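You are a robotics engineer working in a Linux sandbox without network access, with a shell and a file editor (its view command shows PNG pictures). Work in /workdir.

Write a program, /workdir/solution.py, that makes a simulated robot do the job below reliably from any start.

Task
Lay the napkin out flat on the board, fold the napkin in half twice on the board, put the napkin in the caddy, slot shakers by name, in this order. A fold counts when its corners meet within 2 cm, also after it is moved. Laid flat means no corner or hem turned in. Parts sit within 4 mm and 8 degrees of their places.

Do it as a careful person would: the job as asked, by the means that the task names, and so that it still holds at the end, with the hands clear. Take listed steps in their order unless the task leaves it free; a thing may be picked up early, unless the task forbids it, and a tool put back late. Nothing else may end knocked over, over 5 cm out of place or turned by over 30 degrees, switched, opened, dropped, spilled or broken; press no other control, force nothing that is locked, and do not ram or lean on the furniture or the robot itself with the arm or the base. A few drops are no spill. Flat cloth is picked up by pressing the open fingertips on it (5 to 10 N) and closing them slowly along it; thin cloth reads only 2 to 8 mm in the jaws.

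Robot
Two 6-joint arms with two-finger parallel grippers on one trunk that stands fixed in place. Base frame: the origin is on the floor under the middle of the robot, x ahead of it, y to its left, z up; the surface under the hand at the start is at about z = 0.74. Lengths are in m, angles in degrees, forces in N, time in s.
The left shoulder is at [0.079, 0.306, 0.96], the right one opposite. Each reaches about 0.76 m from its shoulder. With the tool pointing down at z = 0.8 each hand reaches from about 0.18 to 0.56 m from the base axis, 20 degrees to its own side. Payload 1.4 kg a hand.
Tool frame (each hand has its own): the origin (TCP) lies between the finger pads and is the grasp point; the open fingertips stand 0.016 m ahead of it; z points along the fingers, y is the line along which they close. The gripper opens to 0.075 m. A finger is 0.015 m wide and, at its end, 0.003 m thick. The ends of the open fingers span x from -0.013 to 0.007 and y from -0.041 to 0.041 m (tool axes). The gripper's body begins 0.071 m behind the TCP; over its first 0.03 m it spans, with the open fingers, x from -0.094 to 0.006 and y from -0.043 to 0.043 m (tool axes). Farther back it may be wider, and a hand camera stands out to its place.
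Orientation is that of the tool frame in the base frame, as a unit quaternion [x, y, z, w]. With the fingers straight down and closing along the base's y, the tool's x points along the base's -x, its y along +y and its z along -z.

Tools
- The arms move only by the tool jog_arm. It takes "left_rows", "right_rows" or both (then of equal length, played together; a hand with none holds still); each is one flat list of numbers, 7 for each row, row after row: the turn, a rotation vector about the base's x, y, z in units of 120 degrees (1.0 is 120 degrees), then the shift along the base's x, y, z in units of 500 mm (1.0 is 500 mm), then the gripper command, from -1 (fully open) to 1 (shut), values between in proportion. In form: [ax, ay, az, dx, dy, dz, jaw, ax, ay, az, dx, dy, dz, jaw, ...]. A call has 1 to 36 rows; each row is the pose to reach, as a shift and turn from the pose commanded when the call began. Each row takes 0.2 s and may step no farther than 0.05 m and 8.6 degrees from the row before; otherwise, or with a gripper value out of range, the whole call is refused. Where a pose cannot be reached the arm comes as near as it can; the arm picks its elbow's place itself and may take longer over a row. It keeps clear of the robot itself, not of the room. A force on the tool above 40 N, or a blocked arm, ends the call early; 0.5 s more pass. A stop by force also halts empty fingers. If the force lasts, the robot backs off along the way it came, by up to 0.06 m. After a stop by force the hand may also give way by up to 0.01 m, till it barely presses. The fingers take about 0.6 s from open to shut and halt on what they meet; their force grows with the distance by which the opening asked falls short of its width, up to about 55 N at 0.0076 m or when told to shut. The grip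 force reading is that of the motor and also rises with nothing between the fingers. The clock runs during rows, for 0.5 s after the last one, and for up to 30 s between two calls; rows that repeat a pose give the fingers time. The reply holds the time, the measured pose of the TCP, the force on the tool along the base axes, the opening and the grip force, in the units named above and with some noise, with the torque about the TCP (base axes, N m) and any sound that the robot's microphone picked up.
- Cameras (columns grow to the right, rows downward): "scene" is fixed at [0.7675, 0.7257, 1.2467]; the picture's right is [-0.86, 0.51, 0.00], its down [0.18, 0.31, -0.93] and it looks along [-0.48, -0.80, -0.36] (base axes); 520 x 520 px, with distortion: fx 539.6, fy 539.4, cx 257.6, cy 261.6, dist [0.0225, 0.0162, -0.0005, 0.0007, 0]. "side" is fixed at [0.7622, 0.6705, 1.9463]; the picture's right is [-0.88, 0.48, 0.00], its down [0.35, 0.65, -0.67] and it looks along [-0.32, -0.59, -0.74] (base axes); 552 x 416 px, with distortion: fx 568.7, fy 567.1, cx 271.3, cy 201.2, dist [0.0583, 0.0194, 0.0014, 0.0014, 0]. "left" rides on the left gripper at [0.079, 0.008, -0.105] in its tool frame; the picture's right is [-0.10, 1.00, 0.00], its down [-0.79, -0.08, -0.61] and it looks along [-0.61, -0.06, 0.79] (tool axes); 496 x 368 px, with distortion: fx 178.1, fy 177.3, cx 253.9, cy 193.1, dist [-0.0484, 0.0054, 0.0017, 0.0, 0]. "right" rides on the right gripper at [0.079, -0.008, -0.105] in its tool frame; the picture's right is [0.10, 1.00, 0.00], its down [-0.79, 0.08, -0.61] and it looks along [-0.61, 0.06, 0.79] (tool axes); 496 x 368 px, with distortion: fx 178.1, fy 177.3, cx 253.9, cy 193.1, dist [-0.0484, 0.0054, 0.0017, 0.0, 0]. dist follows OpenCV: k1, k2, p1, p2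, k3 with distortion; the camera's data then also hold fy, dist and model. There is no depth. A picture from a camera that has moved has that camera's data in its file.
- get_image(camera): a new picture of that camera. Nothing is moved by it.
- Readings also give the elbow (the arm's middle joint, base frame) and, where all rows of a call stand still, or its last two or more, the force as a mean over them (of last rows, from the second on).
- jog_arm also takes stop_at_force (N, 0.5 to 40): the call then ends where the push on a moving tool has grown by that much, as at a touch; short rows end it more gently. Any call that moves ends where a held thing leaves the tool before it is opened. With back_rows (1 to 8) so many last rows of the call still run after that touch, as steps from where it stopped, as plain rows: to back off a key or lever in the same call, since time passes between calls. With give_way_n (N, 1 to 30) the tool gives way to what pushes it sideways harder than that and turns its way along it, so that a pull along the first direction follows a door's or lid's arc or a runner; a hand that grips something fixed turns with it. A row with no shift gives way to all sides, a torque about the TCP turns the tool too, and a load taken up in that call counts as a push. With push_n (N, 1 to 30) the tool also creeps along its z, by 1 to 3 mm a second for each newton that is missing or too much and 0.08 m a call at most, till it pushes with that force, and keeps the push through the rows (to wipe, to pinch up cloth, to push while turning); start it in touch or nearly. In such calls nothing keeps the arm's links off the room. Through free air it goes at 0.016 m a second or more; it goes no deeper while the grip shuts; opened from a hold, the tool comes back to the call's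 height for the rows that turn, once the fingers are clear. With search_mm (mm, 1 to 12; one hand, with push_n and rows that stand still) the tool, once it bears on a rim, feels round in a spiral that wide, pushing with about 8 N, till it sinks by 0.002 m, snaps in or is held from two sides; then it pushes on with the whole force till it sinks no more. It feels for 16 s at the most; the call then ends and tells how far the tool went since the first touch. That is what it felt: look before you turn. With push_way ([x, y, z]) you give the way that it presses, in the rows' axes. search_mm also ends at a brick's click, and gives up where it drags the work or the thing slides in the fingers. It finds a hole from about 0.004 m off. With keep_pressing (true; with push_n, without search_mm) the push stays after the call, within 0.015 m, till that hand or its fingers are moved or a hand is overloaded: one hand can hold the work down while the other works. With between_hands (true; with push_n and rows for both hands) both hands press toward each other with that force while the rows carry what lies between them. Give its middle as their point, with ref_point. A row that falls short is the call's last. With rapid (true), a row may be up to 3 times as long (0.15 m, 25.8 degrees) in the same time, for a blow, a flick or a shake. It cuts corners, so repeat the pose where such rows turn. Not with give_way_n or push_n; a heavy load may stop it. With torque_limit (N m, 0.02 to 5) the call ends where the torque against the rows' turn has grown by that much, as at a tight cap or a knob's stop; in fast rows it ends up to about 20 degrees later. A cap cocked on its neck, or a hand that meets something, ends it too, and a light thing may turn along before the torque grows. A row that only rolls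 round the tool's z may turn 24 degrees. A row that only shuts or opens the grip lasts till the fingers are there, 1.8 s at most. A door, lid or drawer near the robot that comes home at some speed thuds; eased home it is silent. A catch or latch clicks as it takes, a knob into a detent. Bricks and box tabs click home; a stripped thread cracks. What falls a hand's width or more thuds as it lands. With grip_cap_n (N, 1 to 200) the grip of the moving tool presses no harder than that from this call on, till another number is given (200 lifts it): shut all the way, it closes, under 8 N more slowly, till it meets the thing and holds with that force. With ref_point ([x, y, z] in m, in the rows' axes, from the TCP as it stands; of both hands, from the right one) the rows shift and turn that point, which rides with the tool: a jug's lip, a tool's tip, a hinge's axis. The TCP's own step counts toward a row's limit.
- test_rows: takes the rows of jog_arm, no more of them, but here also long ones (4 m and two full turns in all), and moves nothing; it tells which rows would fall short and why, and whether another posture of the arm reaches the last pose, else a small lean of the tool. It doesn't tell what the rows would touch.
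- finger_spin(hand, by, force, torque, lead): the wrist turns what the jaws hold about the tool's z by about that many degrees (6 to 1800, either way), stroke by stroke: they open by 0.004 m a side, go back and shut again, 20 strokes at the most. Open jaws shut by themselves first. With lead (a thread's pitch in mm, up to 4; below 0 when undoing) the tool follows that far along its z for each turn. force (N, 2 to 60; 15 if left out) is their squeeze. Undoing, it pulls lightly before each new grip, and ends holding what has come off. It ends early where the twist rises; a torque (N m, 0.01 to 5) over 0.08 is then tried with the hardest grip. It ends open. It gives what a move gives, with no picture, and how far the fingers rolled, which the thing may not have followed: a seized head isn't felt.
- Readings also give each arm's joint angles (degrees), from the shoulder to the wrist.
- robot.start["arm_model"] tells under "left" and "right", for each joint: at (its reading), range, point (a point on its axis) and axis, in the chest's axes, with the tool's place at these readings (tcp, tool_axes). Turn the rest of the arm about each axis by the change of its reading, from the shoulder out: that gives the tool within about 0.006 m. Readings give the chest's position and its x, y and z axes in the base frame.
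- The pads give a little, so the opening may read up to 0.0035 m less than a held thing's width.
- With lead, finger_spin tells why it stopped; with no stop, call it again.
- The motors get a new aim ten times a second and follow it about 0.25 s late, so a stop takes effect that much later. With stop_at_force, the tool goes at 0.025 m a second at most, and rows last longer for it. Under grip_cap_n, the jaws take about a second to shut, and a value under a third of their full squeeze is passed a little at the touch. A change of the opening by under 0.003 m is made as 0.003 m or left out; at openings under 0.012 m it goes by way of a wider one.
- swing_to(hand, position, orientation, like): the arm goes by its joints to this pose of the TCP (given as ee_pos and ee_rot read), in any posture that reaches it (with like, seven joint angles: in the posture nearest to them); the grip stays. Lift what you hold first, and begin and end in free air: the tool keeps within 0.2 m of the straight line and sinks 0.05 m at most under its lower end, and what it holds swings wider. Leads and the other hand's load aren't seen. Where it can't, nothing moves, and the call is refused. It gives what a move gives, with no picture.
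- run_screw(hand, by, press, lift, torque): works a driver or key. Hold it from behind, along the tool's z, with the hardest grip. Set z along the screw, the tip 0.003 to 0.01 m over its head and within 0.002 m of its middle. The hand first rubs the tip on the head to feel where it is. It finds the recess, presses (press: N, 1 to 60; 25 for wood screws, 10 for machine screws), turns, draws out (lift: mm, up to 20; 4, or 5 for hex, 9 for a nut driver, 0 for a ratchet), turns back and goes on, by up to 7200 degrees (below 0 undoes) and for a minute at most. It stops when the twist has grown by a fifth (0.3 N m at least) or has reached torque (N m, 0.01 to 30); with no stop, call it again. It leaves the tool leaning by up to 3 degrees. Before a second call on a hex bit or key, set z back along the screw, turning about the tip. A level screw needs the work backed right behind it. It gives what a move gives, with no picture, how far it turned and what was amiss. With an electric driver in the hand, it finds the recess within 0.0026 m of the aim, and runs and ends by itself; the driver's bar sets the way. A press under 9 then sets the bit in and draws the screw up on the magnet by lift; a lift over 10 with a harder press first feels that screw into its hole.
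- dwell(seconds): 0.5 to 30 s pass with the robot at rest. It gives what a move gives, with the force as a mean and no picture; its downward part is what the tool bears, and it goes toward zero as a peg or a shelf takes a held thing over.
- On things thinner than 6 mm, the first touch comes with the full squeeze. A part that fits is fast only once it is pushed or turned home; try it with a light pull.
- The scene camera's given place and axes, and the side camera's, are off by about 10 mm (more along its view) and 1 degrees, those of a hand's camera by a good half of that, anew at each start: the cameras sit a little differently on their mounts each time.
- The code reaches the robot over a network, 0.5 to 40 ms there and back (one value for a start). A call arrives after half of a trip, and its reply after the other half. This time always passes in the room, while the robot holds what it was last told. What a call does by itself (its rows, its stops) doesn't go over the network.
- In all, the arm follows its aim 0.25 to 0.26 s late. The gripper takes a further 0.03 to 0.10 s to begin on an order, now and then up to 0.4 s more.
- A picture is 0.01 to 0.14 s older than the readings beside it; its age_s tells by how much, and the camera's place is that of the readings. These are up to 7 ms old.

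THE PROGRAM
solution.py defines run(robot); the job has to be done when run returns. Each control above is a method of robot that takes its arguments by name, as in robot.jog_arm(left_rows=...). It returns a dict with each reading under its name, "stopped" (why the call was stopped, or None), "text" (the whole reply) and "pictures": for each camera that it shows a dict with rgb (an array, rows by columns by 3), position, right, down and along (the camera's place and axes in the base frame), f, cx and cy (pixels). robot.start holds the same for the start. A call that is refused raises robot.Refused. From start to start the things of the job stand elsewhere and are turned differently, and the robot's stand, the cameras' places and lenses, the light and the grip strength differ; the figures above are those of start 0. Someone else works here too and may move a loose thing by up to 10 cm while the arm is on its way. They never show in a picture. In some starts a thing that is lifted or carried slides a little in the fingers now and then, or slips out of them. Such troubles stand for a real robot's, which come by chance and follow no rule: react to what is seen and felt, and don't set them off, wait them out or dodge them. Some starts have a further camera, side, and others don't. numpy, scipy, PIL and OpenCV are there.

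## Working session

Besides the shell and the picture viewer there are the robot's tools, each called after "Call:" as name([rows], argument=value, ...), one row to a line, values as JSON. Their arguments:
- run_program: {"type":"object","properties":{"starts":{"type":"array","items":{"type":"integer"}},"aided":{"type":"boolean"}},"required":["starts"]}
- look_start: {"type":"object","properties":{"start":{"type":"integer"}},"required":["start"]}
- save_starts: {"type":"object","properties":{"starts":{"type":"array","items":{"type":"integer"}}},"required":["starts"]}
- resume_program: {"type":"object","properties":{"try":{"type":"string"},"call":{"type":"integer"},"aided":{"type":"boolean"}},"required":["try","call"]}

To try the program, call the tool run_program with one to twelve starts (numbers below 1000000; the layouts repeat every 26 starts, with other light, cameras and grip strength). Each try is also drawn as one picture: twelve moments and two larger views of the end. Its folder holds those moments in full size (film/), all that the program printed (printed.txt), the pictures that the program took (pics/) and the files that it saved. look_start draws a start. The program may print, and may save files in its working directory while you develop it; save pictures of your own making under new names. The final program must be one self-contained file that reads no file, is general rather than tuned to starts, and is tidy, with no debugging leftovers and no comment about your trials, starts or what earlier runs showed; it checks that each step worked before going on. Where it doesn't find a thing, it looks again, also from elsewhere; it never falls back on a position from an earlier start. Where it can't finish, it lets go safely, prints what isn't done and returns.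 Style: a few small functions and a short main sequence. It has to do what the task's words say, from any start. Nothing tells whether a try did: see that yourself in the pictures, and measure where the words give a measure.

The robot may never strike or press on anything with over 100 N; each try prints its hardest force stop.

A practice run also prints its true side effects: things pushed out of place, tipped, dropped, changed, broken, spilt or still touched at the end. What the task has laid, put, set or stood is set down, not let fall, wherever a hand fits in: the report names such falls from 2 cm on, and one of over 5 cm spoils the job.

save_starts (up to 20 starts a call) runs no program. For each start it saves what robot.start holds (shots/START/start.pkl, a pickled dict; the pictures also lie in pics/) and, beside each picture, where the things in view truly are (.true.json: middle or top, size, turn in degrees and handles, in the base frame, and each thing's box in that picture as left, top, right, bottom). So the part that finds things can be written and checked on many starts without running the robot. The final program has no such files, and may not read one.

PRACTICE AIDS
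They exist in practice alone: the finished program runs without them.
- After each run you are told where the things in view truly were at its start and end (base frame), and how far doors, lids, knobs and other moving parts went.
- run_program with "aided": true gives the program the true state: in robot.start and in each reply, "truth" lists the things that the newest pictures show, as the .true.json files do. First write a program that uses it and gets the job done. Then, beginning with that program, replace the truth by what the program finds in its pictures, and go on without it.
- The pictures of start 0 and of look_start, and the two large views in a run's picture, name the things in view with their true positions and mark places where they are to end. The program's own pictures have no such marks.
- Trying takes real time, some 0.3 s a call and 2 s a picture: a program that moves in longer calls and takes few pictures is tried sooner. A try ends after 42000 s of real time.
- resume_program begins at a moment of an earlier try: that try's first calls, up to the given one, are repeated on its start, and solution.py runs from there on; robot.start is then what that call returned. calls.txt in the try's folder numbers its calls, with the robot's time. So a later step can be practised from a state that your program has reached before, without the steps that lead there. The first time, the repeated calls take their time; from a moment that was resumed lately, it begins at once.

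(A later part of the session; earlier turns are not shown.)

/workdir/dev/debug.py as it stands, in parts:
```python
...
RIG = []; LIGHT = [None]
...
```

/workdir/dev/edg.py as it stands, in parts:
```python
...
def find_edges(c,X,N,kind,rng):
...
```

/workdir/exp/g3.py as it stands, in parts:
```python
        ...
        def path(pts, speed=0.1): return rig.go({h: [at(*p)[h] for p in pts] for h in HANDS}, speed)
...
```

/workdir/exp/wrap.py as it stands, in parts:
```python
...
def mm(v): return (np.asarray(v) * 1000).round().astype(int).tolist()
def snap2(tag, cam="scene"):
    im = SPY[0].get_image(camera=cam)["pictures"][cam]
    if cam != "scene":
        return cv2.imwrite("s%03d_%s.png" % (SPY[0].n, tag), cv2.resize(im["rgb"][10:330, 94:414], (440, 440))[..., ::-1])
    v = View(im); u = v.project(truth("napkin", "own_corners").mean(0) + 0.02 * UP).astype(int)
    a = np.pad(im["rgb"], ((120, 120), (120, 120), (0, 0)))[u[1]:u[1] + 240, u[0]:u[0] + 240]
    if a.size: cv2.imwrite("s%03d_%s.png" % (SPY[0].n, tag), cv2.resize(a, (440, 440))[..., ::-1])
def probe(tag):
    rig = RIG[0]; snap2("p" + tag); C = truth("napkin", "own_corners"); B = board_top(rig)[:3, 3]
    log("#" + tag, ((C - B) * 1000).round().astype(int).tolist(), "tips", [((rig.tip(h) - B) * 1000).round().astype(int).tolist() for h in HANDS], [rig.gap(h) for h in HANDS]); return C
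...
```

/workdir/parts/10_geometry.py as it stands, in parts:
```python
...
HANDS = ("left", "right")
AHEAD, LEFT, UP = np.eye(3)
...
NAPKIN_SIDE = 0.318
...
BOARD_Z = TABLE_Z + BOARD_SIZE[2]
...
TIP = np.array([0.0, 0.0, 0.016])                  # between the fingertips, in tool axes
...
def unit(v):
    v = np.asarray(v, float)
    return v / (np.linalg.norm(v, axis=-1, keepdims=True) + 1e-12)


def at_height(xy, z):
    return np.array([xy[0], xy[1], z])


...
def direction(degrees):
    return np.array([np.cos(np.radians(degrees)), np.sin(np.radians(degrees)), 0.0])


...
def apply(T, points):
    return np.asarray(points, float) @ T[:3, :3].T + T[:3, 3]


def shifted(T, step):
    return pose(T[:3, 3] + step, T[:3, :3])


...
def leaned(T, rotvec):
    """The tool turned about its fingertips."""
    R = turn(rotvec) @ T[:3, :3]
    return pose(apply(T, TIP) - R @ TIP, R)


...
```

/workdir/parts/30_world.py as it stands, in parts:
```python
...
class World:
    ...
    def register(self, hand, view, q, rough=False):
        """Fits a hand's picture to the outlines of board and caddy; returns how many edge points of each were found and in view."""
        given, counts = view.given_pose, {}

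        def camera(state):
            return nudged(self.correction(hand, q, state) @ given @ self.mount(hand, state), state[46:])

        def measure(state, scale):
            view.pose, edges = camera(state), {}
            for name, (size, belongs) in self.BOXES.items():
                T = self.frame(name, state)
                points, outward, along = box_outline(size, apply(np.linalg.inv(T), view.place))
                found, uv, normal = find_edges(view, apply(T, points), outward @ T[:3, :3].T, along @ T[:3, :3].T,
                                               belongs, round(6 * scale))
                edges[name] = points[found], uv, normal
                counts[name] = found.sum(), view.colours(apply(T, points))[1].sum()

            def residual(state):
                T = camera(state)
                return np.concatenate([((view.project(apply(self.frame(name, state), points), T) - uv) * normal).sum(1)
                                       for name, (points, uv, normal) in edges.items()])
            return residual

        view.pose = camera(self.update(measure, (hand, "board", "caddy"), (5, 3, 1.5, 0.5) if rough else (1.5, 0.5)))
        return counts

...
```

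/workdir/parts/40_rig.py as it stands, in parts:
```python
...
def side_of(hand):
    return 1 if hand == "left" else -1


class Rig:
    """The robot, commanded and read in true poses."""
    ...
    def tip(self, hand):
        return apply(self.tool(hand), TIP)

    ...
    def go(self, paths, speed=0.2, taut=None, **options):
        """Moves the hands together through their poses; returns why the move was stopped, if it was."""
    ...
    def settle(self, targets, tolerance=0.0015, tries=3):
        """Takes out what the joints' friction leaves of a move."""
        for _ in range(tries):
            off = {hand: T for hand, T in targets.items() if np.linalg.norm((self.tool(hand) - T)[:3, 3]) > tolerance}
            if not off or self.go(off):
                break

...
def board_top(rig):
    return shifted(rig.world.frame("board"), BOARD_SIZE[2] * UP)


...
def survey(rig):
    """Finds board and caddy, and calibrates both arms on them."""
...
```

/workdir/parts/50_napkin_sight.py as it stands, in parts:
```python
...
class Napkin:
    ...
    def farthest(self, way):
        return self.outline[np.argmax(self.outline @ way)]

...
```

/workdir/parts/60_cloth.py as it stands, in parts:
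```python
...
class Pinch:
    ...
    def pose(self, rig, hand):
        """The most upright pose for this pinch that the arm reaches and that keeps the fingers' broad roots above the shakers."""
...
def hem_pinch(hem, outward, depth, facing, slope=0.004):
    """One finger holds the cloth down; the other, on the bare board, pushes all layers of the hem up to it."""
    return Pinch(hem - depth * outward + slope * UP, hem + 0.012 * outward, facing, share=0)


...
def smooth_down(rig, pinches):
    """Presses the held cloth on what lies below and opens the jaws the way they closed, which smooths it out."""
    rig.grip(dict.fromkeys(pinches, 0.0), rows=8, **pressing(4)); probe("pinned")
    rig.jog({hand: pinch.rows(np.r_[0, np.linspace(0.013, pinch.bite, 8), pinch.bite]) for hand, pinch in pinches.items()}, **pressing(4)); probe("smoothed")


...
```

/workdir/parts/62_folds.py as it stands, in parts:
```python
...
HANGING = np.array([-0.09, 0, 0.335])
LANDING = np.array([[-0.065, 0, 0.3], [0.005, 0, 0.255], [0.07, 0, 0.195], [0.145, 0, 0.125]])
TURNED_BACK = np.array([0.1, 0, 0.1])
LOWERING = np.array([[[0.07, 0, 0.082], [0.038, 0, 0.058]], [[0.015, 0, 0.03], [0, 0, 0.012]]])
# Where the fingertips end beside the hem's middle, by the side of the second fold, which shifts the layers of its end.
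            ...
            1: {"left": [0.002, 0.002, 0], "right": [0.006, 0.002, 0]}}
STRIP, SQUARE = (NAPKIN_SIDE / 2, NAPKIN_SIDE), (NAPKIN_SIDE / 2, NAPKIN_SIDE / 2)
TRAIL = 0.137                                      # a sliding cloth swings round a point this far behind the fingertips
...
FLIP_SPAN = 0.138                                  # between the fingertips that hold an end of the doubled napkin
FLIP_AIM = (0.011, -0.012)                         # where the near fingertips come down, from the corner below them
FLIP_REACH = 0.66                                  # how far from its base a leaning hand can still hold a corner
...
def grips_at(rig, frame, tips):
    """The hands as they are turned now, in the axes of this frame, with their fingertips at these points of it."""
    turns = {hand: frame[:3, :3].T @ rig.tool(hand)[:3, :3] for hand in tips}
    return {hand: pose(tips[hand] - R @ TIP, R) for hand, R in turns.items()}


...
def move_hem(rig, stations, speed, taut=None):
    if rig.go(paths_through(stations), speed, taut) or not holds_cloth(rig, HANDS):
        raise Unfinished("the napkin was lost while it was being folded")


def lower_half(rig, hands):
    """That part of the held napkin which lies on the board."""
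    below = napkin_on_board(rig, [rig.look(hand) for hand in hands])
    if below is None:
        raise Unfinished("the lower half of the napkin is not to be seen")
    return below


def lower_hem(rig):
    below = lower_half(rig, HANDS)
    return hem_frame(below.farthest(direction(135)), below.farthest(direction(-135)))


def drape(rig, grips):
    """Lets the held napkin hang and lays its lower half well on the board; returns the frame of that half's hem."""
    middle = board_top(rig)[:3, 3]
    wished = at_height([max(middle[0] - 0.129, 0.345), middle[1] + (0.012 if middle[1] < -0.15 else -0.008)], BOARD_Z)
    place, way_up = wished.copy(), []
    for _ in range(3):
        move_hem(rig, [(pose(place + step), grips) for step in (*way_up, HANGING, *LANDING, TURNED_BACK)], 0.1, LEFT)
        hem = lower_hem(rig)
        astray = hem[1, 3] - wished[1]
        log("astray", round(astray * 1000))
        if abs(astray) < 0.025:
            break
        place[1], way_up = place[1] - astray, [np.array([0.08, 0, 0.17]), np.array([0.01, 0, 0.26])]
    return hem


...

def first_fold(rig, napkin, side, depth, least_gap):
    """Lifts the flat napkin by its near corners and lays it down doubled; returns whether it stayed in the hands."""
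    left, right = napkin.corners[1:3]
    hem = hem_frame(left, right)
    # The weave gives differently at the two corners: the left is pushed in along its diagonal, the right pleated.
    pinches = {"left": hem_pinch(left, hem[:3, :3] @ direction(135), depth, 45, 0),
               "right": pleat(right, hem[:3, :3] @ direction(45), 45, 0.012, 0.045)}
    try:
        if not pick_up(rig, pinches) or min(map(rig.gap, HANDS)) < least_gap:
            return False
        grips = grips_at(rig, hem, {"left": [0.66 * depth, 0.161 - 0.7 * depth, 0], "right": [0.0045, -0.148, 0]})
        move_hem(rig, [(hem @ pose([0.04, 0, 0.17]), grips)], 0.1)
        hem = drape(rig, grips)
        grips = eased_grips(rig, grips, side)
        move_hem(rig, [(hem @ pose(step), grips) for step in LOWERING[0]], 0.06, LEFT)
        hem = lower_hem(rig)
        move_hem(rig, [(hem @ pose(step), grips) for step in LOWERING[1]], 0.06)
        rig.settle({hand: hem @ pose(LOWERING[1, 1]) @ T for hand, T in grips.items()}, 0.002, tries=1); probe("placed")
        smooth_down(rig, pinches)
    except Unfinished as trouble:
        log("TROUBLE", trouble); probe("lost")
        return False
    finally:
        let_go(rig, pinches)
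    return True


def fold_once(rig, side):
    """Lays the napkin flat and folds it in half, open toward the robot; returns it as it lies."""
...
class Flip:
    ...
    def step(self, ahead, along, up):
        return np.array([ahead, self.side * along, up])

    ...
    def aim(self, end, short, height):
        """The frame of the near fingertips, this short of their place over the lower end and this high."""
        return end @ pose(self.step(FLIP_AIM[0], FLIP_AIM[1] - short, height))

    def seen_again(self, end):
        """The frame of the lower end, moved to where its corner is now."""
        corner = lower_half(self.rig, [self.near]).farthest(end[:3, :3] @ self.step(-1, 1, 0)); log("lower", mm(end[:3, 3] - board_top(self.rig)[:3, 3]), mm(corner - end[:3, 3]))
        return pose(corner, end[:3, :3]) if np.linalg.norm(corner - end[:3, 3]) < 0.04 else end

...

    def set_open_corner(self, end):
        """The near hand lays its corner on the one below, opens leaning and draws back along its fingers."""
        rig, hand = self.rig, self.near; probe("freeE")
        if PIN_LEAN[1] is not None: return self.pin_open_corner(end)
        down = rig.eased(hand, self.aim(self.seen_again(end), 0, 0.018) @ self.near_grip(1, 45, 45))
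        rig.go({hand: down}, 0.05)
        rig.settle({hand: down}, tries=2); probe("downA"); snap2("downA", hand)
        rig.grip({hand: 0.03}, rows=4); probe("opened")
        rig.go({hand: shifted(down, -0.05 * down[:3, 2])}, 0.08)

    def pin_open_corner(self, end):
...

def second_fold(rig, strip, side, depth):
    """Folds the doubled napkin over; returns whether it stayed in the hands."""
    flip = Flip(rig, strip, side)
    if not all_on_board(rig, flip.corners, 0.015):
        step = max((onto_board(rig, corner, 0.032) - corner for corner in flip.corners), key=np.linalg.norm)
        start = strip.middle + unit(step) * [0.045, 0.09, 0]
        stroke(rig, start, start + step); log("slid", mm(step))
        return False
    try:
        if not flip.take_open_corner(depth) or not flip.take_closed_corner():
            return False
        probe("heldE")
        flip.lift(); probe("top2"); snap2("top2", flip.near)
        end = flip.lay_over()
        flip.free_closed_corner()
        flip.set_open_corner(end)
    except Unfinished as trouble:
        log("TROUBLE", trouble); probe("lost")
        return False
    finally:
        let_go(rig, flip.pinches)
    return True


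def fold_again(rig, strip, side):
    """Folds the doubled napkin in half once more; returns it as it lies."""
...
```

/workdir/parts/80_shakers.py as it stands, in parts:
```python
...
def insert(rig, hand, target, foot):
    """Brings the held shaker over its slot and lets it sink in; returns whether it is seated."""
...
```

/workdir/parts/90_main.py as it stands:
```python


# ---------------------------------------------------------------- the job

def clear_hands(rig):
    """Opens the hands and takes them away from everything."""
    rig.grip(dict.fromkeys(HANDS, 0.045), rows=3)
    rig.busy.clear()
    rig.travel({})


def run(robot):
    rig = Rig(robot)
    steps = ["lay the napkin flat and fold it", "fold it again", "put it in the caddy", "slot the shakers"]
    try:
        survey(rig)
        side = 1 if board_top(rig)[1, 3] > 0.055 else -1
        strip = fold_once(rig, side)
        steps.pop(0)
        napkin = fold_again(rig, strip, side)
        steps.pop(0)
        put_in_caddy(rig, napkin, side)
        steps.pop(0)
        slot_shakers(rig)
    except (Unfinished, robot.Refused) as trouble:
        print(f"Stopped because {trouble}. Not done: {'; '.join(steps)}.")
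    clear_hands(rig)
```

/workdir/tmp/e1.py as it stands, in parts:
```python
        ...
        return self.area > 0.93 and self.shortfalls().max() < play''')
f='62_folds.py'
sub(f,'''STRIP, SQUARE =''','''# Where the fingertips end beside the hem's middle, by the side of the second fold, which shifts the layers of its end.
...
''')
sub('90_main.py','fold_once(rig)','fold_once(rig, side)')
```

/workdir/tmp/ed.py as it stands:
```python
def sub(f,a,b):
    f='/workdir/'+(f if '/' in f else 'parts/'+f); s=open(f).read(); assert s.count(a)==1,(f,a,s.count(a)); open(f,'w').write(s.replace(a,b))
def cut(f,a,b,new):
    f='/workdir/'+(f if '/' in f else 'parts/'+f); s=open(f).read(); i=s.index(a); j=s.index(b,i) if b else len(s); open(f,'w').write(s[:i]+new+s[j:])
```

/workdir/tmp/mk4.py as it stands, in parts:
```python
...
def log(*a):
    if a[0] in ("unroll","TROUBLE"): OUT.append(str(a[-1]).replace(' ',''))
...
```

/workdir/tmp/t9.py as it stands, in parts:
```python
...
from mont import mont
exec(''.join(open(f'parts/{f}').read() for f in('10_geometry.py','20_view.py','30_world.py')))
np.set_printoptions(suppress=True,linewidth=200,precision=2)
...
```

View /workdir/tmp/m.png

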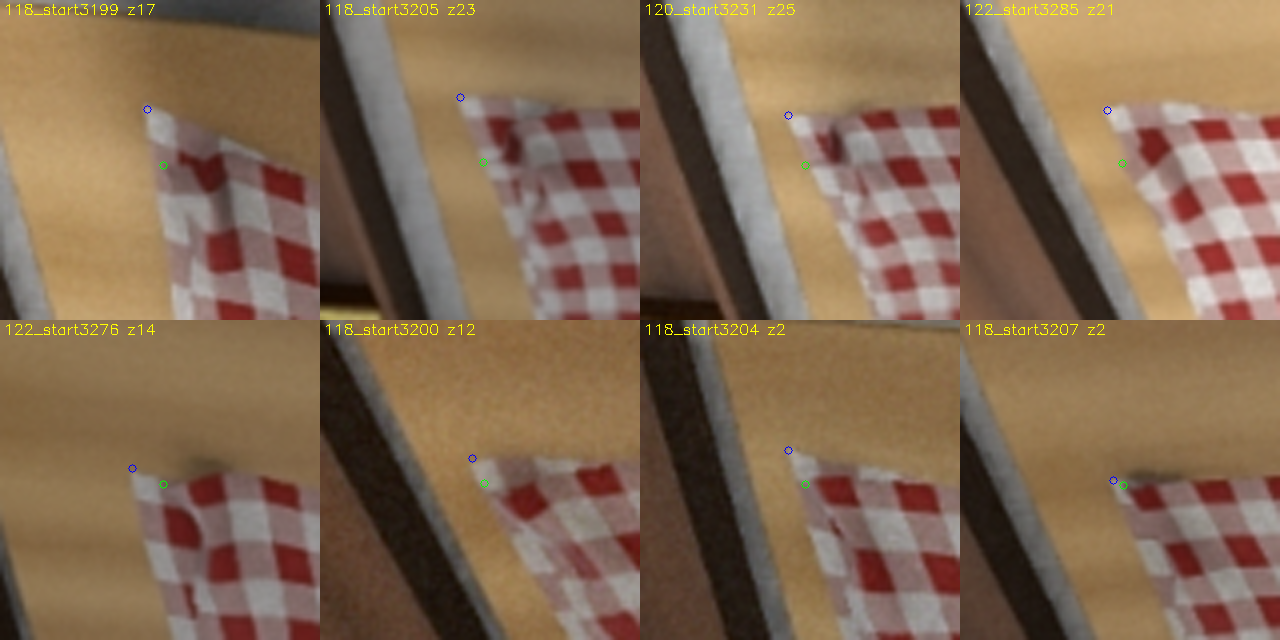

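```bash
cd /workdir; python3 - <<'E'
import sys; sys.path.insert(0,'tmp')
from ed import *
# registration
sub('30_world.py',"""                found, uv, normal = find_edges(view, apply(T, points), outward @ T[:3, :3].T, along @ T[:3, :3].T,
                                               belongs, round(6 * scale))""","""                reach = round(6 * (scale if rough or name == "board" else min(scale, 1.5)))
                found, uv, normal = find_edges(view, apply(T, points), outward @ T[:3, :3].T, along @ T[:3, :3].T, belongs, reach)""")
sub('30_world.py',"if rough else (1.5, 0.5)","if rough else (4, 1.5, 0.5)")
f='62_folds.py'
cut(f,"LOWERING = ","STRIP, SQUARE",'''LOWERING = np.array([[0.125, 0, 0.138], [0.07, 0, 0.082], [0.038, 0, 0.058]])
LAYING = np.array([[0.015, 0, 0.03], [0, 0, 0.012]])
STAGGER = 0.009                                    # the second fold brings the upper layer of the turned end out by this much
PIN_LEAN = np.radians(5)                           # of a hand that smooths a corner out, onto its inner finger
''')
cut(f,"def drape(rig, grips):","def first_fold",'''def drape(rig, grips, side):
    """Lets the held napkin hang and lays its lower half well on the board; returns the frame of that half's hem."""
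    middle = board_top(rig)[:3, 3]
    wished = at_height([max(middle[0] - 0.145, 0.325), middle[1] + 0.009 * side - 0.005], BOARD_Z)
    place, way_up = wished + [0.02, 0.012, 0], []
    for _ in range(3):
        move_hem(rig, [(pose(place + step), grips) for step in (*way_up, HANGING, *LANDING, TURNED_BACK)], 0.1, LEFT)
        hem = lower_hem(rig)
        astray = hem[:3, 3] - wished
        log("astray", mm(astray))
        if abs(astray[1]) < 0.025 and hem[0, 3] > middle[0] - 0.175:
            break
        place, way_up = place - astray * [0.4, 0.8, 0], [np.array([0.08, 0, 0.17]), np.array([0.01, 0, 0.26])]
    return hem


def lay_hem(rig, hem, grips, pinches, side):
    """Lays the held hem on the one below. The left hand smooths its corner out and pins it while the right draws the hem straight."""
    turned = HANDS[side > 0]
    grips = {**grips, "left": leaned(grips["left"], PIN_LEAN * np.cross(direction(135), UP))}
    grips[turned] = shifted(grips[turned], STAGGER * AHEAD)
    stretch = np.linalg.norm(apply(grips["left"], TIP) - apply(grips["right"], TIP)) - np.linalg.norm(rig.tip("left") - rig.tip("right")); log("slack1", round(stretch * 1000))
    eased = {hand: shifted(T, -side_of(hand) * max(stretch, 0) / 2 * LEFT) for hand, T in grips.items()}
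    move_hem(rig, [(hem @ pose(step), eased) for step in LOWERING], 0.07, LEFT)
    hem = lower_hem(rig)
    move_hem(rig, [(hem @ pose(step), eased) for step in LAYING], 0.06)
    rig.settle({hand: hem @ pose(LAYING[-1]) @ T for hand, T in eased.items()}, 0.002, tries=1); probe("placed")
    smooth_down(rig, {"left": pinches["left"]})
    corner = lower_half(rig, ["right"]).farthest(hem[:3, :3] @ direction(-135))
    moved = corner - apply(hem, -NAPKIN_SIDE / 2 * LEFT); log("moved", mm(moved))
    rig.settle({"right": shifted(hem, moved * (np.linalg.norm(moved) < 0.02)) @ pose(LAYING[-1]) @ grips["right"]}, 0.002, tries=2); probe("straight")


''')
cut(f,'        grips = grips_at(rig, hem, {"left"',"    except Unfinished as trouble:",'''        grips = grips_at(rig, hem, {"left": [0.003 + 0.66 * depth, 0.159 - 0.7 * depth, 0], "right": [0.0045, -0.15, 0]})
        move_hem(rig, [(hem @ pose([0.04, 0, 0.17]), grips)], 0.1)
        lay_hem(rig, drape(rig, grips, side), grips, pinches, side)
''')
cut(f,"    def set_open_corner(self, end):","\n\ndef second_fold",'''    def set_open_corner(self, end):
        """The near hand pins its corner on the one below and smooths it out."""
        rig, hand, end = self.rig, self.near, self.seen_again(end); probe("freeE")
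        pinch = hem_pinch(end[:3, 3], end[:3, :3] @ unit(self.step(-1, 1, 0)), 0.027, 45 * self.side, -0.039 * PIN_LEAN)
        T = pinch.pose(rig, hand)
        down = rig.eased(hand, shifted(T, apply(end, self.step(*PIN_AIM, 0.014)) - apply(T, TIP)))
        rig.go({hand: down}, 0.05)
        rig.settle({hand: down}, tries=2); probe("downA"); snap2("downA", hand)
        smooth_down(rig, {hand: pinch})
''')
sub(f,"FLIP_AIM = (0.011, -0.012)                         # where the near fingertips come down, from the corner below them","PIN_AIM = (0.014, -0.017)                          # where the near fingertips come down, from the corner below them")
sub(f,"self.step(FLIP_AIM[0], FLIP_AIM[1] - short, height)","self.step(PIN_AIM[0] - 0.003, PIN_AIM[1] + 0.003 - short, height)")
sub('90_main.py',"> 0.055","> 0.02")
E
cat > exp/r8.py <<'E'
def clock(): log("clock", time.strftime("%H:%M:%S"), round(time.process_time()))
def experiment(robot):
    log("V")
    CAP[0] = 340; WALL[0] = time.time() + 50 * 60; clock()
    rig = Rig(robot); survey(rig); RIG[:] = [rig]
    side = 1 if board_top(rig)[1, 3] > 0.02 else -1; log("side", side)
    n = fold_once(rig, side); clock(); CAP[0] = 400
    try: n = fold_again(rig, n, side)
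    finally: clock()
E
./build.sh exp/base.py exp/wrap.py exp/r8.py; cat tmp/mk4.py | head -40; sed -i 's/PIN_LEAN *= *([^)]*)/PIN_X=0/' tmp/mk4.py; timeout 280 python3 tmp/mk4.py 19,13,1 2>&1 | tail -30
```

```text
2087 solution.py
exec(open('/workdir/tmp/mock.py').read())
def peeked(*a): return True
def closed_truly(r): return 0
def mm(v): return (np.asarray(v) * 1000).round().astype(int).tolist()
def result(*a): pass
PIN_LEAN=(5,5)
def slipping(rig,hand,path): rig.go({hand:path},0.04); probe("slip")
_l=level
def level(rig,hands,rows=10):
    for h in hands: rig.robot.r[h+"_torque"]=np.zeros(3)
    _l(rig,hands,rows)
def log(*a):
    if a[0] in ("unroll","TROUBLE"): OUT.append(str(a[-1]).replace(' ',''))
TAG=[0]
def relook(*a): pass
for k in map(int,sys.argv[1].split(',')):
    rig = make(k); B = board_top(rig)[:3, 3]
    p = [max(B[0]-0.129,0.345),B[1]-0.005]; strip = rect(p[0], p[0] + 0.15, p[1] - 0.16, p[1] + 0.16)
    full=rect(max(B[0]-0.16,0.255),max(B[0]+0.16,0.573),B[1]-0.16,B[1]+0.16)
    for c,t in ((1,0),(1,1),(3,0),(3,1)): unroll_corner(rig,full,c,t); probe("un")
    napkin_on_board=lambda rig,views: strip
    assert first_fold(rig,full,1 if B[1]>0.055 else -1,0.027,0); probe("f1")
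    def napkin_on_board(rig, views):
        if len(rig.busy)<2: return strip
        if not hasattr(rig,"yy"):
            rig.s=-1 if rig.tip("right")[0]<rig.tip("left")[0] else 1; t=rig.tip(HANDS[::rig.s][0]); rig.yy=t[1]+rig.s*0.175; rig.xx=t[0]-0.03
        return rect(rig.xx,rig.xx+0.15,min(rig.yy,rig.yy-rig.s*0.15),max(rig.yy,rig.yy-rig.s*0.15))
    try:
        side=1 if B[1]>0.055 else -1; assert second_fold(rig,strip,side,0.03); closed=-45*side; probe("end"); t=rig.robot.t
        sq=rect(rig.xx,rig.xx+0.155,min(rig.yy,rig.yy-rig.s*0.16),max(rig.yy,rig.yy-rig.s*0.16))
        g=onto_board(rig, compartment(rig)[:3, 3] + 0.04 * AHEAD, 0.125); c=compartment(rig)[:3,3]
        see_napkin=lambda rig: rect(g[0]-0.078,g[0]+0.078,g[1]-0.078,g[1]+0.078)
        see_napkin_at_caddy=lambda rig: rect(c[0]-0.078,c[0]+0.078,c[1]-0.078,c[1]+0.078)
        put_in_caddy(rig,sq,side); probe("end")
    except Unfinished as e: OUT.append(str(e))
    print(k, B[:2], "%.0fs %.0fs" % (t,rig.robot.t-t), *OUT)
19 [0.459 0.045] 125s 37s [336,236,762] un[l0 r0] [278,168,762] un[l0 r0] [582,-146,762] un[l0 r24] [640,-79,762] un[l0 r18] placed[l10 r0] pinned[l10 r0] smoothed[l10 r0] straight[l10 r0] f1[l10 r0] heldA[l0 r24] heldE[l3 r32] top2[l6 r32] mid[l9 r32] low[l12 r32] freeE[l15 r32] downA[l15 r5] pinned[l15 r5] smoothed[l15 r5] end[l15 r5] heldC[l0 r6] carried[l0 r6] end[l0 r6]
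13 [ 0.44 -0.26] 126s 58s [317,-69,762] un[l0 r0] [259,-137,762] un[l0 r0] [563,-451,762] un[l0 r9] [621,-383,762] un[l0 r21] placed[l9 r0] pinned[l9 r0] smoothed[l9 r0] straight[l9 r0] f1[l9 r0] heldA[l0 r9] heldE[l27 r32] top2[l18 r32] mid[l27 r32] low[l33 r32] freeE[l39 r32] downA[l39 r5] pinned[l39 r5] smoothed[l39 r5] end[l39 r5] heldC[l0 r2] carried[l0 r8] end[l0 r14]
1 [ 0.502 -0.015] 126s 35s [379,176,762] un[l0 r0] [321,108,762] un[l0 r0] [625,-206,762] un[l0 r27] [683,-138,762] un[l0 r21] placed[l10 r0] pinned[l10 r0] smoothed[l10 r0] straight[l10 r0] f1[l10 r0] heldA[l0 r15] heldE[l7 r32] top2[l18 r32] mid[l21 r32] low[l24 r32] freeE[l30 r32] downA[l30 r5] pinned[l30 r5] smoothed[l30 r5] end[l30 r5] heldC[l0 r2] carried[l0 r2] end[l0 r2]
```

Call:
run_program(starts=[3302,3303,3304,3306,3307,3308,3311,3314,3315,3316,3321,3317], aided=true)

```text
start 3302: the program ran to its end; ended at 227 s after 178 calls; force stops 0; side effects: none; picture: runs/123_start3302/film.png
truly, at the start (base frame, m): napkin middle [0.439, -0.191, 0.775], its own corners [[0.584, -0.25, 0.775], [0.532, -0.057, 0.763], [0.321, -0.192, 0.763], [0.351, -0.325, 0.763]], 45% lying open; board top [0.41, -0.222, 0.762], turned -89.0 degrees; caddy top [0.353, -0.57, 0.746], turned -90.0 degrees; cheese shaker middle [0.553, 0.094, 0.778], turned 83.0 degrees; chili shaker middle [0.3, 0.094, 0.788], turned 155.0 degrees; basil shaker middle [0.451, 0.136, 0.788], turned 156.0 degrees; garlic shaker middle [0.352, 0.026, 0.788], turned -140.0 degrees; fennel shaker middle [0.382, 0.163, 0.788], turned 89.0 degrees; board middle [0.41, -0.222, 0.751], turned -89.0 degrees; shaker stand middle [0.356, 0.102, 0.753], turned -83.0 degrees; caddy middle [0.389, -0.57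, 0.755], turned -90.0 degrees
truly, at the end (base frame, m): napkin middle [0.395, -0.167, 0.766], its own corners [[0.317, -0.244, 0.763], [0.313, -0.23, 0.772], [0.309, -0.232, 0.768], [0.335, -0.242, 0.764]], 27% lying open; board top [0.41, -0.222, 0.762], turned -89.0 degrees; caddy top [0.353, -0.57, 0.746], turned -90.0 degrees; cheese shaker middle [0.553, 0.094, 0.778], turned 83.0 degrees; chili shaker middle [0.3, 0.094, 0.788], turned 155.0 degrees; basil shaker middle [0.451, 0.136, 0.788], turned 156.0 degrees; garlic shaker middle [0.352, 0.026, 0.788], turned -140.0 degrees; fennel shaker middle [0.382, 0.163, 0.788], turned 89.0 degrees; board middle [0.41, -0.222, 0.751], turned -89.0 degrees; shaker stand middle [0.356, 0.102, 0.753], turned -83.0 degrees; caddy middle [0.389, -0.57, 0.755], turned -90.0 degrees

start 3303: the program ran to its end; ended at 364 s after 273 calls; force stops 0; side effects: none; picture: runs/123_start3303/film.png
truly, at the start (base frame, m): napkin middle [0.496, -0.012, 0.775], its own corners [[0.64, -0.062, 0.776], [0.584, 0.123, 0.763], [0.383, -0.027, 0.764], [0.418, -0.154, 0.763]], 43% lying open; board top [0.502, -0.015, 0.762], turned -91.0 degrees; caddy top [0.453, -0.37, 0.746], turned -90.0 degrees; cheese shaker middle [0.559, 0.274, 0.788], turned -91.0 degrees; chili shaker middle [0.401, 0.349, 0.788], turned -55.0 degrees; basil shaker middle [0.656, 0.322, 0.778], turned 171.0 degrees; garlic shaker middle [0.388, 0.241, 0.788], turned -71.0 degrees; fennel shaker middle [0.476, 0.354, 0.788], turned 112.0 degrees; board middle [0.502, -0.015, 0.751], turned -91.0 degrees; shaker stand middle [0.47, 0.316, 0.753], turned -91.0 degrees
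truly, at the end (base frame, m): napkin middle [0.441, -0.035, 0.767], its own corners [[0.354, -0.088, 0.763], [0.377, -0.06, 0.775], [0.36, -0.076, 0.78], [0.354, -0.077, 0.767]], 27% lying open; board top [0.502, -0.015, 0.762], turned -91.0 degrees; caddy top [0.453, -0.37, 0.746], turned -90.0 degrees; cheese shaker middle [0.559, 0.274, 0.788], turned -91.0 degrees; chili shaker middle [0.401, 0.349, 0.788], turned -55.0 degrees; basil shaker middle [0.656, 0.322, 0.778], turned 171.0 degrees; garlic shaker middle [0.388, 0.241, 0.788], turned -71.0 degrees; fennel shaker middle [0.476, 0.354, 0.788], turned 112.0 degrees; board middle [0.502, -0.015, 0.751], turned -91.0 degrees; shaker stand middle [0.47, 0.316, 0.753], turned -91.0 degrees; caddy middle [0.489, -0.37, 0.755], turned -90.0 degrees

start 3304: the program ran to its end; ended at 343 s after 250 calls; force stops 0; side effects: none; picture: runs/123_start3304/film.png
truly, at the start (base frame, m): napkin middle [0.481, 0.127, 0.775], its own corners [[0.637, 0.095, 0.763], [0.554, 0.27, 0.763], [0.365, 0.101, 0.765], [0.424, -0.023, 0.763]], 45% lying open; board top [0.515, 0.082, 0.762], turned -90.0 degrees; caddy top [0.453, -0.27, 0.746], turned -90.0 degrees; cheese shaker middle [0.625, 0.342, 0.788], turned 95.0 degrees; chili shaker middle [0.319, 0.401, 0.778], turned -155.0 degrees; basil shaker middle [0.598, 0.429, 0.788], turned 10.0 degrees; garlic shaker middle [0.419, 0.372, 0.788], turned -5.0 degrees; fennel shaker middle [0.486, 0.45, 0.788], turned 114.0 degrees; board middle [0.515, 0.082, 0.751], turned -90.0 degrees; caddy middle [0.489, -0.27, 0.755], turned -90.0 degrees; shaker stand middle [0.518, 0.405, 0.753], turned -88.0 degrees
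truly, at the end (base frame, m): napkin middle [0.491, 0.123, 0.767], its own corners [[0.395, 0.168, 0.776], [0.404, 0.157, 0.763], [0.403, 0.147, 0.763], [0.4, 0.164, 0.772]], 26% lying open; board top [0.515, 0.082, 0.762], turned -90.0 degrees; caddy top [0.453, -0.27, 0.746], turned -90.0 degrees; cheese shaker middle [0.625, 0.342, 0.788], turned 95.0 degrees; chili shaker middle [0.319, 0.401, 0.778], turned -155.0 degrees; basil shaker middle [0.598, 0.429, 0.788], turned 10.0 degrees; garlic shaker middle [0.419, 0.372, 0.788], turned -5.0 degrees; fennel shaker middle [0.486, 0.45, 0.788], turned 114.0 degrees; board middle [0.515, 0.082, 0.751], turned -90.0 degrees; shaker stand middle [0.518, 0.405, 0.753], turned -88.0 degrees; caddy middle [0.489, -0.27, 0.755], turned -90.0 degrees

start 3306: the program ran to its end; ended at 385 s after 294 calls; force stops 0; side effects: none; picture: runs/123_start3306/film.png
truly, at the start (base frame, m): napkin middle [0.365, -0.224, 0.775], its own corners [[0.517, -0.252, 0.773], [0.435, -0.076, 0.763], [0.254, -0.25, 0.763], [0.312, -0.376, 0.763]], 46% lying open; board top [0.344, -0.21, 0.762], turned -91.0 degrees; caddy top [0.303, -0.57, 0.746], turned -90.0 degrees; cheese shaker middle [0.442, 0.068, 0.788], turned 44.0 degrees; chili shaker middle [0.285, 0.179, 0.788], turned 83.0 degrees; basil shaker middle [0.425, 0.147, 0.788], turned -63.0 degrees; garlic shaker middle [0.279, 0.035, 0.788], turned -126.0 degrees; fennel shaker middle [0.365, 0.092, 0.788], turned -17.0 degrees; board middle [0.344, -0.21, 0.751], turned -91.0 degrees; shaker stand middle [0.334, 0.11, 0.753], turned -90.0 degrees; caddy middle [0.339, -0.57, 0.755], turned -90.0 degrees
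truly, at the end (base frame, m): napkin middle [0.367, -0.188, 0.766], its own corners [[0.306, -0.276, 0.763], [0.312, -0.265, 0.781], [0.315, -0.259, 0.77], [0.315, -0.266, 0.764]], 27% lying open; board top [0.344, -0.21, 0.762], turned -91.0 degrees; caddy top [0.303, -0.57, 0.746], turned -90.0 degrees; cheese shaker middle [0.442, 0.068, 0.788], turned 44.0 degrees; chili shaker middle [0.285, 0.179, 0.788], turned 83.0 degrees; basil shaker middle [0.425, 0.147, 0.788], turned -63.0 degrees; garlic shaker middle [0.279, 0.035, 0.788], turned -126.0 degrees; fennel shaker middle [0.365, 0.092, 0.788], turned -17.0 degrees; board middle [0.344, -0.21, 0.751], turned -91.0 degrees; shaker stand middle [0.334, 0.11, 0.753], turned -90.0 degrees; caddy middle [0.339, -0.57, 0.755], turned -90.0 degrees

start 3307: the program ran to its end; ended at 344 s after 250 calls; force stops 0; side effects: napkin is still touched; picture: runs/123_start3307/film.png
truly, at the start (base frame, m): napkin middle [0.366, 0.384, 0.776], its own corners [[0.508, 0.328, 0.775], [0.465, 0.517, 0.763], [0.239, 0.374, 0.763], [0.28, 0.25, 0.763]], 43% lying open; board top [0.359, 0.344, 0.762], turned -87.0 degrees; caddy top [0.303, -0.02, 0.746], turned -90.0 degrees; cheese shaker middle [0.437, 0.629, 0.788], turned -135.0 degrees; chili shaker middle [0.246, 0.72, 0.788], turned -86.0 degrees; basil shaker middle [0.443, 0.71, 0.788], turned 69.0 degrees; garlic shaker middle [0.234, 0.647, 0.788], turned -176.0 degrees; fennel shaker middle [0.312, 0.719, 0.788], turned 149.0 degrees; caddy middle [0.339, -0.02, 0.755], turned -90.0 degrees; shaker stand middle [0.344, 0.686, 0.753], turned -86.0 degrees; board middle [0.359, 0.344, 0.751], turned -87.0 degrees
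truly, at the end (base frame, m): napkin middle [0.462, 0.333, 0.792], its own corners [[0.375, 0.149, 0.763], [0.333, 0.466, 0.763], [0.471, 0.49, 0.871], [0.451, 0.204, 0.84]], 54% lying open; board top [0.359, 0.344, 0.762], turned -87.0 degrees; caddy top [0.303, -0.02, 0.746], turned -90.0 degrees; cheese shaker middle [0.437, 0.629, 0.788], turned -135.0 degrees; chili shaker middle [0.246, 0.72, 0.788], turned -86.0 degrees; basil shaker middle [0.443, 0.71, 0.788], turned 69.0 degrees; garlic shaker middle [0.234, 0.647, 0.788], turned -176.0 degrees; fennel shaker middle [0.312, 0.719, 0.788], turned 149.0 degrees; board middle [0.359, 0.344, 0.751], turned -87.0 degrees; shaker stand middle [0.344, 0.686, 0.753], turned -86.0 degrees; caddy middle [0.339, -0.02, 0.755], turned -90.0 degrees

start 3308: the program ran to its end; ended at 285 s after 204 calls; force stops 0; side effects: none; picture: runs/123_start3308/film.png
truly, at the start (base frame, m): napkin middle [0.531, -0.107, 0.776], its own corners [[0.679, -0.158, 0.776], [0.619, 0.028, 0.763], [0.41, -0.118, 0.763], [0.447, -0.243, 0.763]], 44% lying open; board top [0.514, -0.116, 0.762], turned -89.0 degrees; caddy top [0.453, -0.47, 0.746], turned -90.0 degrees; cheese shaker middle [0.52, 0.219, 0.788], turned 86.0 degrees; chili shaker middle [0.365, 0.276, 0.788], turned -92.0 degrees; basil shaker middle [0.622, 0.268, 0.778], turned 176.0 degrees; garlic shaker middle [0.371, 0.168, 0.788], turned 78.0 degrees; fennel shaker middle [0.433, 0.244, 0.788], turned -12.0 degrees; shaker stand middle [0.459, 0.234, 0.753], turned -92.0 degrees; board middle [0.514, -0.116, 0.751], turned -89.0 degrees
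truly, at the end (base frame, m): napkin middle [0.408, -0.032, 0.767], its own corners [[0.315, -0.168, 0.762], [0.372, 0.038, 0.787], [0.362, 0.028, 0.794], [0.33, -0.16, 0.764]], 37% lying open; board top [0.514, -0.116, 0.762], turned -89.0 degrees; caddy top [0.453, -0.47, 0.746], turned -90.0 degrees; cheese shaker middle [0.52, 0.219, 0.788], turned 86.0 degrees; chili shaker middle [0.365, 0.276, 0.788], turned -92.0 degrees; basil shaker middle [0.622, 0.268, 0.778], turned 176.0 degrees; garlic shaker middle [0.371, 0.168, 0.788], turned 78.0 degrees; fennel shaker middle [0.433, 0.244, 0.788], turned -12.0 degrees; board middle [0.514, -0.116, 0.751], turned -89.0 degrees; caddy middle [0.489, -0.47, 0.755], turned -90.0 degrees; shaker stand middle [0.459, 0.234, 0.753], turned -92.0 degrees

start 3311: the program ran to its end; ended at 241 s after 181 calls; force stops 0; side effects: none; picture: runs/123_start3311/film.png
truly, at the start (base frame, m): napkin middle [0.436, 0.174, 0.776], its own corners [[0.573, 0.097, 0.774], [0.563, 0.211, 0.793], [0.315, 0.196, 0.763], [0.329, 0.057, 0.763]], 40% lying open; board top [0.441, 0.137, 0.762], turned -90.0 degrees; caddy top [0.403, -0.22, 0.746], turned -90.0 degrees; cheese shaker middle [0.464, 0.389, 0.788], turned -164.0 degrees; chili shaker middle [0.338, 0.529, 0.788], turned 32.0 degrees; basil shaker middle [0.505, 0.513, 0.788], turned -115.0 degrees; garlic shaker middle [0.311, 0.392, 0.788], turned -165.0 degrees; fennel shaker middle [0.425, 0.504, 0.788], turned -175.0 degrees; board middle [0.441, 0.137, 0.751], turned -90.0 degrees; caddy middle [0.439, -0.22, 0.755], turned -90.0 degrees; shaker stand middle [0.405, 0.459, 0.753], turned -91.0 degrees
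truly, at the end (base frame, m): napkin middle [0.428, 0.142, 0.766], its own corners [[0.346, 0.188, 0.786], [0.337, 0.192, 0.763], [0.343, 0.184, 0.764], [0.342, 0.195, 0.78]], 25% lying open; board top [0.441, 0.137, 0.762], turned -90.0 degrees; caddy top [0.403, -0.22, 0.746], turned -90.0 degrees; cheese shaker middle [0.464, 0.389, 0.788], turned -164.0 degrees; chili shaker middle [0.338, 0.529, 0.788], turned 32.0 degrees; basil shaker middle [0.505, 0.513, 0.788], turned -115.0 degrees; garlic shaker middle [0.311, 0.392, 0.788], turned -165.0 degrees; fennel shaker middle [0.425, 0.504, 0.788], turned -175.0 degrees; board middle [0.441, 0.137, 0.751], turned -90.0 degrees; shaker stand middle [0.405, 0.459, 0.753], turned -91.0 degrees; caddy middle [0.439, -0.22, 0.755], turned -90.0 degrees

start 3314: the program ran to its end; ended at 220 s after 167 calls; force stops 0; side effects: none; picture: runs/123_start3314/film.png
truly, at the start (base frame, m): napkin middle [0.54, -0.223, 0.775], its own corners [[0.684, -0.269, 0.776], [0.621, -0.086, 0.763], [0.422, -0.236, 0.763], [0.463, -0.364, 0.763]], 44% lying open; board top [0.509, -0.205, 0.762], turned -90.0 degrees; caddy top [0.453, -0.57, 0.746], turned -90.0 degrees; cheese shaker middle [0.634, 0.085, 0.788], turned 60.0 degrees; chili shaker middle [0.331, 0.137, 0.778], turned -65.0 degrees; basil shaker middle [0.643, 0.159, 0.788], turned -4.0 degrees; garlic shaker middle [0.459, 0.07, 0.788], turned 27.0 degrees; fennel shaker middle [0.48, 0.173, 0.788], turned 136.0 degrees; board middle [0.509, -0.205, 0.751], turned -90.0 degrees; shaker stand middle [0.537, 0.142, 0.753], turned -86.0 degrees; caddy middle [0.489, -0.57, 0.755], turned -90.0 degrees
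truly, at the end (base frame, m): napkin middle [0.441, -0.164, 0.766], its own corners [[0.347, -0.2, 0.763], [0.375, -0.222, 0.776], [0.357, -0.231, 0.774], [0.371, -0.21, 0.763]], 29% lying open; board top [0.509, -0.205, 0.762], turned -90.0 degrees; caddy top [0.453, -0.57, 0.746], turned -90.0 degrees; cheese shaker middle [0.634, 0.085, 0.788], turned 60.0 degrees; chili shaker middle [0.331, 0.137, 0.778], turned -65.0 degrees; basil shaker middle [0.643, 0.159, 0.788], turned -4.0 degrees; garlic shaker middle [0.459, 0.07, 0.788], turned 27.0 degrees; fennel shaker middle [0.48, 0.173, 0.788], turned 136.0 degrees; board middle [0.509, -0.205, 0.751], turned -90.0 degrees; shaker stand middle [0.537, 0.142, 0.753], turned -86.0 degrees; caddy middle [0.489, -0.57, 0.755], turned -90.0 degrees

start 3315: the program ran to its end; ended at 401 s after 314 calls; force stops 0; side effects: folding board is still touched; napkin is still touched; picture: runs/123_start3315/film.png
truly, at the start (base frame, m): napkin middle [0.485, -0.249, 0.775], its own corners [[0.631, -0.287, 0.775], [0.559, -0.107, 0.763], [0.364, -0.266, 0.763], [0.414, -0.396, 0.763]], 45% lying open; board top [0.44, -0.26, 0.762], turned -90.0 degrees; caddy top [0.403, -0.62, 0.746], turned -90.0 degrees; cheese shaker middle [0.613, 0.032, 0.778], turned -3.0 degrees; chili shaker middle [0.294, 0.038, 0.788], turned -175.0 degrees; basil shaker middle [0.501, 0.108, 0.788], turned -110.0 degrees; garlic shaker middle [0.396, 0.016, 0.788], turned -109.0 degrees; fennel shaker middle [0.419, 0.124, 0.788], turned -2.0 degrees; board middle [0.44, -0.26, 0.751], turned -90.0 degrees; shaker stand middle [0.421, 0.095, 0.753], turned -81.0 degrees
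truly, at the end (base frame, m): napkin middle [0.405, -0.244, 0.766], its own corners [[0.307, -0.393, 0.763], [0.365, -0.126, 0.784], [0.373, -0.122, 0.776], [0.32, -0.389, 0.775]], 46% lying open; board top [0.44, -0.26, 0.762], turned -90.0 degrees; caddy top [0.403, -0.62, 0.746], turned -90.0 degrees; cheese shaker middle [0.613, 0.032, 0.778], turned -3.0 degrees; chili shaker middle [0.294, 0.038, 0.788], turned -175.0 degrees; basil shaker middle [0.501, 0.108, 0.788], turned -110.0 degrees; garlic shaker middle [0.396, 0.016, 0.788], turned -109.0 degrees; fennel shaker middle [0.419, 0.124, 0.788], turned -2.0 degrees; board middle [0.44, -0.26, 0.751], turned -90.0 degrees; shaker stand middle [0.421, 0.095, 0.753], turned -81.0 degrees

start 3316: the program ran to its end; ended at 340 s after 260 calls; force stops 0; side effects: none; picture: runs/123_start3316/film.png
truly, at the start (base frame, m): napkin middle [0.396, 0.222, 0.775], its own corners [[0.543, 0.162, 0.776], [0.494, 0.35, 0.763], [0.271, 0.222, 0.763], [0.297, 0.1, 0.763]], 44% lying open; board top [0.402, 0.197, 0.762], turned -89.0 degrees; caddy top [0.353, -0.17, 0.746], turned -90.0 degrees; cheese shaker middle [0.458, 0.458, 0.788], turned -66.0 degrees; chili shaker middle [0.266, 0.518, 0.788], turned 17.0 degrees; basil shaker middle [0.473, 0.543, 0.788], turned -91.0 degrees; garlic shaker middle [0.326, 0.467, 0.788], turned -91.0 degrees; fennel shaker middle [0.408, 0.574, 0.788], turned -41.0 degrees; caddy middle [0.389, -0.17, 0.755], turned -90.0 degrees; board middle [0.402, 0.197, 0.751], turned -89.0 degrees; shaker stand middle [0.397, 0.505, 0.753], turned -91.0 degrees
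truly, at the end (base frame, m): napkin middle [0.389, 0.233, 0.766], its own corners [[0.51, 0.039, 0.763], [0.563, 0.354, 0.763], [0.256, 0.342, 0.763], [0.262, 0.188, 0.763]], 83% lying open; board top [0.402, 0.197, 0.762], turned -89.0 degrees; caddy top [0.353, -0.17, 0.746], turned -90.0 degrees; cheese shaker middle [0.458, 0.458, 0.788], turned -66.0 degrees; chili shaker middle [0.266, 0.518, 0.788], turned 17.0 degrees; basil shaker middle [0.473, 0.543, 0.788], turned -91.0 degrees; garlic shaker middle [0.326, 0.467, 0.788], turned -91.0 degrees; fennel shaker middle [0.408, 0.574, 0.788], turned -41.0 degrees; board middle [0.402, 0.197, 0.751], turned -89.0 degrees; shaker stand middle [0.397, 0.505, 0.753], turned -91.0 degrees; caddy middle [0.389, -0.17, 0.755], turned -90.0 degrees

start 3321: the program ran to its end; ended at 383 s after 287 calls; force stops 0; side effects: none; picture: runs/123_start3321/film.png
truly, at the start (base frame, m): napkin middle [0.456, 0.025, 0.775], its own corners [[0.607, 0.0, 0.776], [0.532, 0.173, 0.763], [0.348, -0.003, 0.763], [0.396, -0.126, 0.763]], 46% lying open; board top [0.459, 0.045, 0.762], turned -90.0 degrees; caddy top [0.403, -0.32, 0.746], turned -90.0 degrees; cheese shaker middle [0.514, 0.318, 0.788], turned 32.0 degrees; chili shaker middle [0.306, 0.413, 0.788], turned -118.0 degrees; basil shaker middle [0.612, 0.428, 0.778], turned -118.0 degrees; garlic shaker middle [0.324, 0.344, 0.788], turned -110.0 degrees; fennel shaker middle [0.406, 0.372, 0.788], turned 66.0 degrees; board middle [0.459, 0.045, 0.751], turned -90.0 degrees; shaker stand middle [0.423, 0.379, 0.753], turned -82.0 degrees; caddy middle [0.439, -0.32, 0.755], turned -90.0 degrees
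truly, at the end (base frame, m): napkin middle [0.433, 0.084, 0.768], its own corners [[0.384, 0.154, 0.778], [0.354, 0.148, 0.763], [0.364, 0.12, 0.764], [0.391, 0.173, 0.768]], 25% lying open; board top [0.459, 0.045, 0.762], turned -90.0 degrees; caddy top [0.403, -0.32, 0.746], turned -90.0 degrees; cheese shaker middle [0.514, 0.318, 0.788], turned 32.0 degrees; chili shaker middle [0.306, 0.413, 0.788], turned -118.0 degrees; basil shaker middle [0.612, 0.428, 0.778], turned -118.0 degrees; garlic shaker middle [0.324, 0.344, 0.788], turned -110.0 degrees; fennel shaker middle [0.406, 0.372, 0.788], turned 66.0 degrees; board middle [0.459, 0.045, 0.751], turned -90.0 degrees; caddy middle [0.439, -0.32, 0.755], turned -90.0 degrees; shaker stand middle [0.423, 0.379, 0.753], turned -82.0 degrees

start 3317: the program ran to its end; ended at 290 s after 214 calls; force stops 0; side effects: none; picture: runs/123_start3317/film.png
truly, at the start (base frame, m): napkin middle [0.487, -0.009, 0.775], its own corners [[0.624, -0.089, 0.776], [0.603, 0.104, 0.763], [0.373, 0.0, 0.763], [0.378, -0.126, 0.763]], 45% lying open; board top [0.495, -0.007, 0.762], turned -91.0 degrees; caddy top [0.453, -0.37, 0.746], turned -90.0 degrees; cheese shaker middle [0.62, 0.263, 0.788], turned 12.0 degrees; chili shaker middle [0.318, 0.313, 0.758], turned 96.0 degrees; basil shaker middle [0.629, 0.352, 0.788], turned 157.0 degrees; garlic shaker middle [0.513, 0.264, 0.788], turned 108.0 degrees; fennel shaker middle [0.512, 0.371, 0.788], turned 135.0 degrees; board middle [0.495, -0.007, 0.751], turned -91.0 degrees; shaker stand middle [0.517, 0.322, 0.753], turned -81.0 degrees
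truly, at the end (base frame, m): napkin middle [0.4, -0.058, 0.767], its own corners [[0.334, -0.14, 0.763], [0.348, -0.119, 0.777], [0.331, -0.145, 0.765], [0.352, -0.133, 0.763]], 28% lying open; board top [0.495, -0.007, 0.762], turned -91.0 degrees; caddy top [0.453, -0.37, 0.746], turned -90.0 degrees; cheese shaker middle [0.62, 0.263, 0.788], turned 12.0 degrees; chili shaker middle [0.318, 0.313, 0.758], turned 96.0 degrees; basil shaker middle [0.629, 0.352, 0.788], turned 157.0 degrees; garlic shaker middle [0.513, 0.264, 0.788], turned 108.0 degrees; fennel shaker middle [0.512, 0.371, 0.788], turned 135.0 degrees; board middle [0.495, -0.007, 0.751], turned -91.0 degrees; shaker stand middle [0.517, 0.322, 0.753], turned -81.0 degrees; caddy middle [0.489, -0.37, 0.755], turned -90.0 degrees
```

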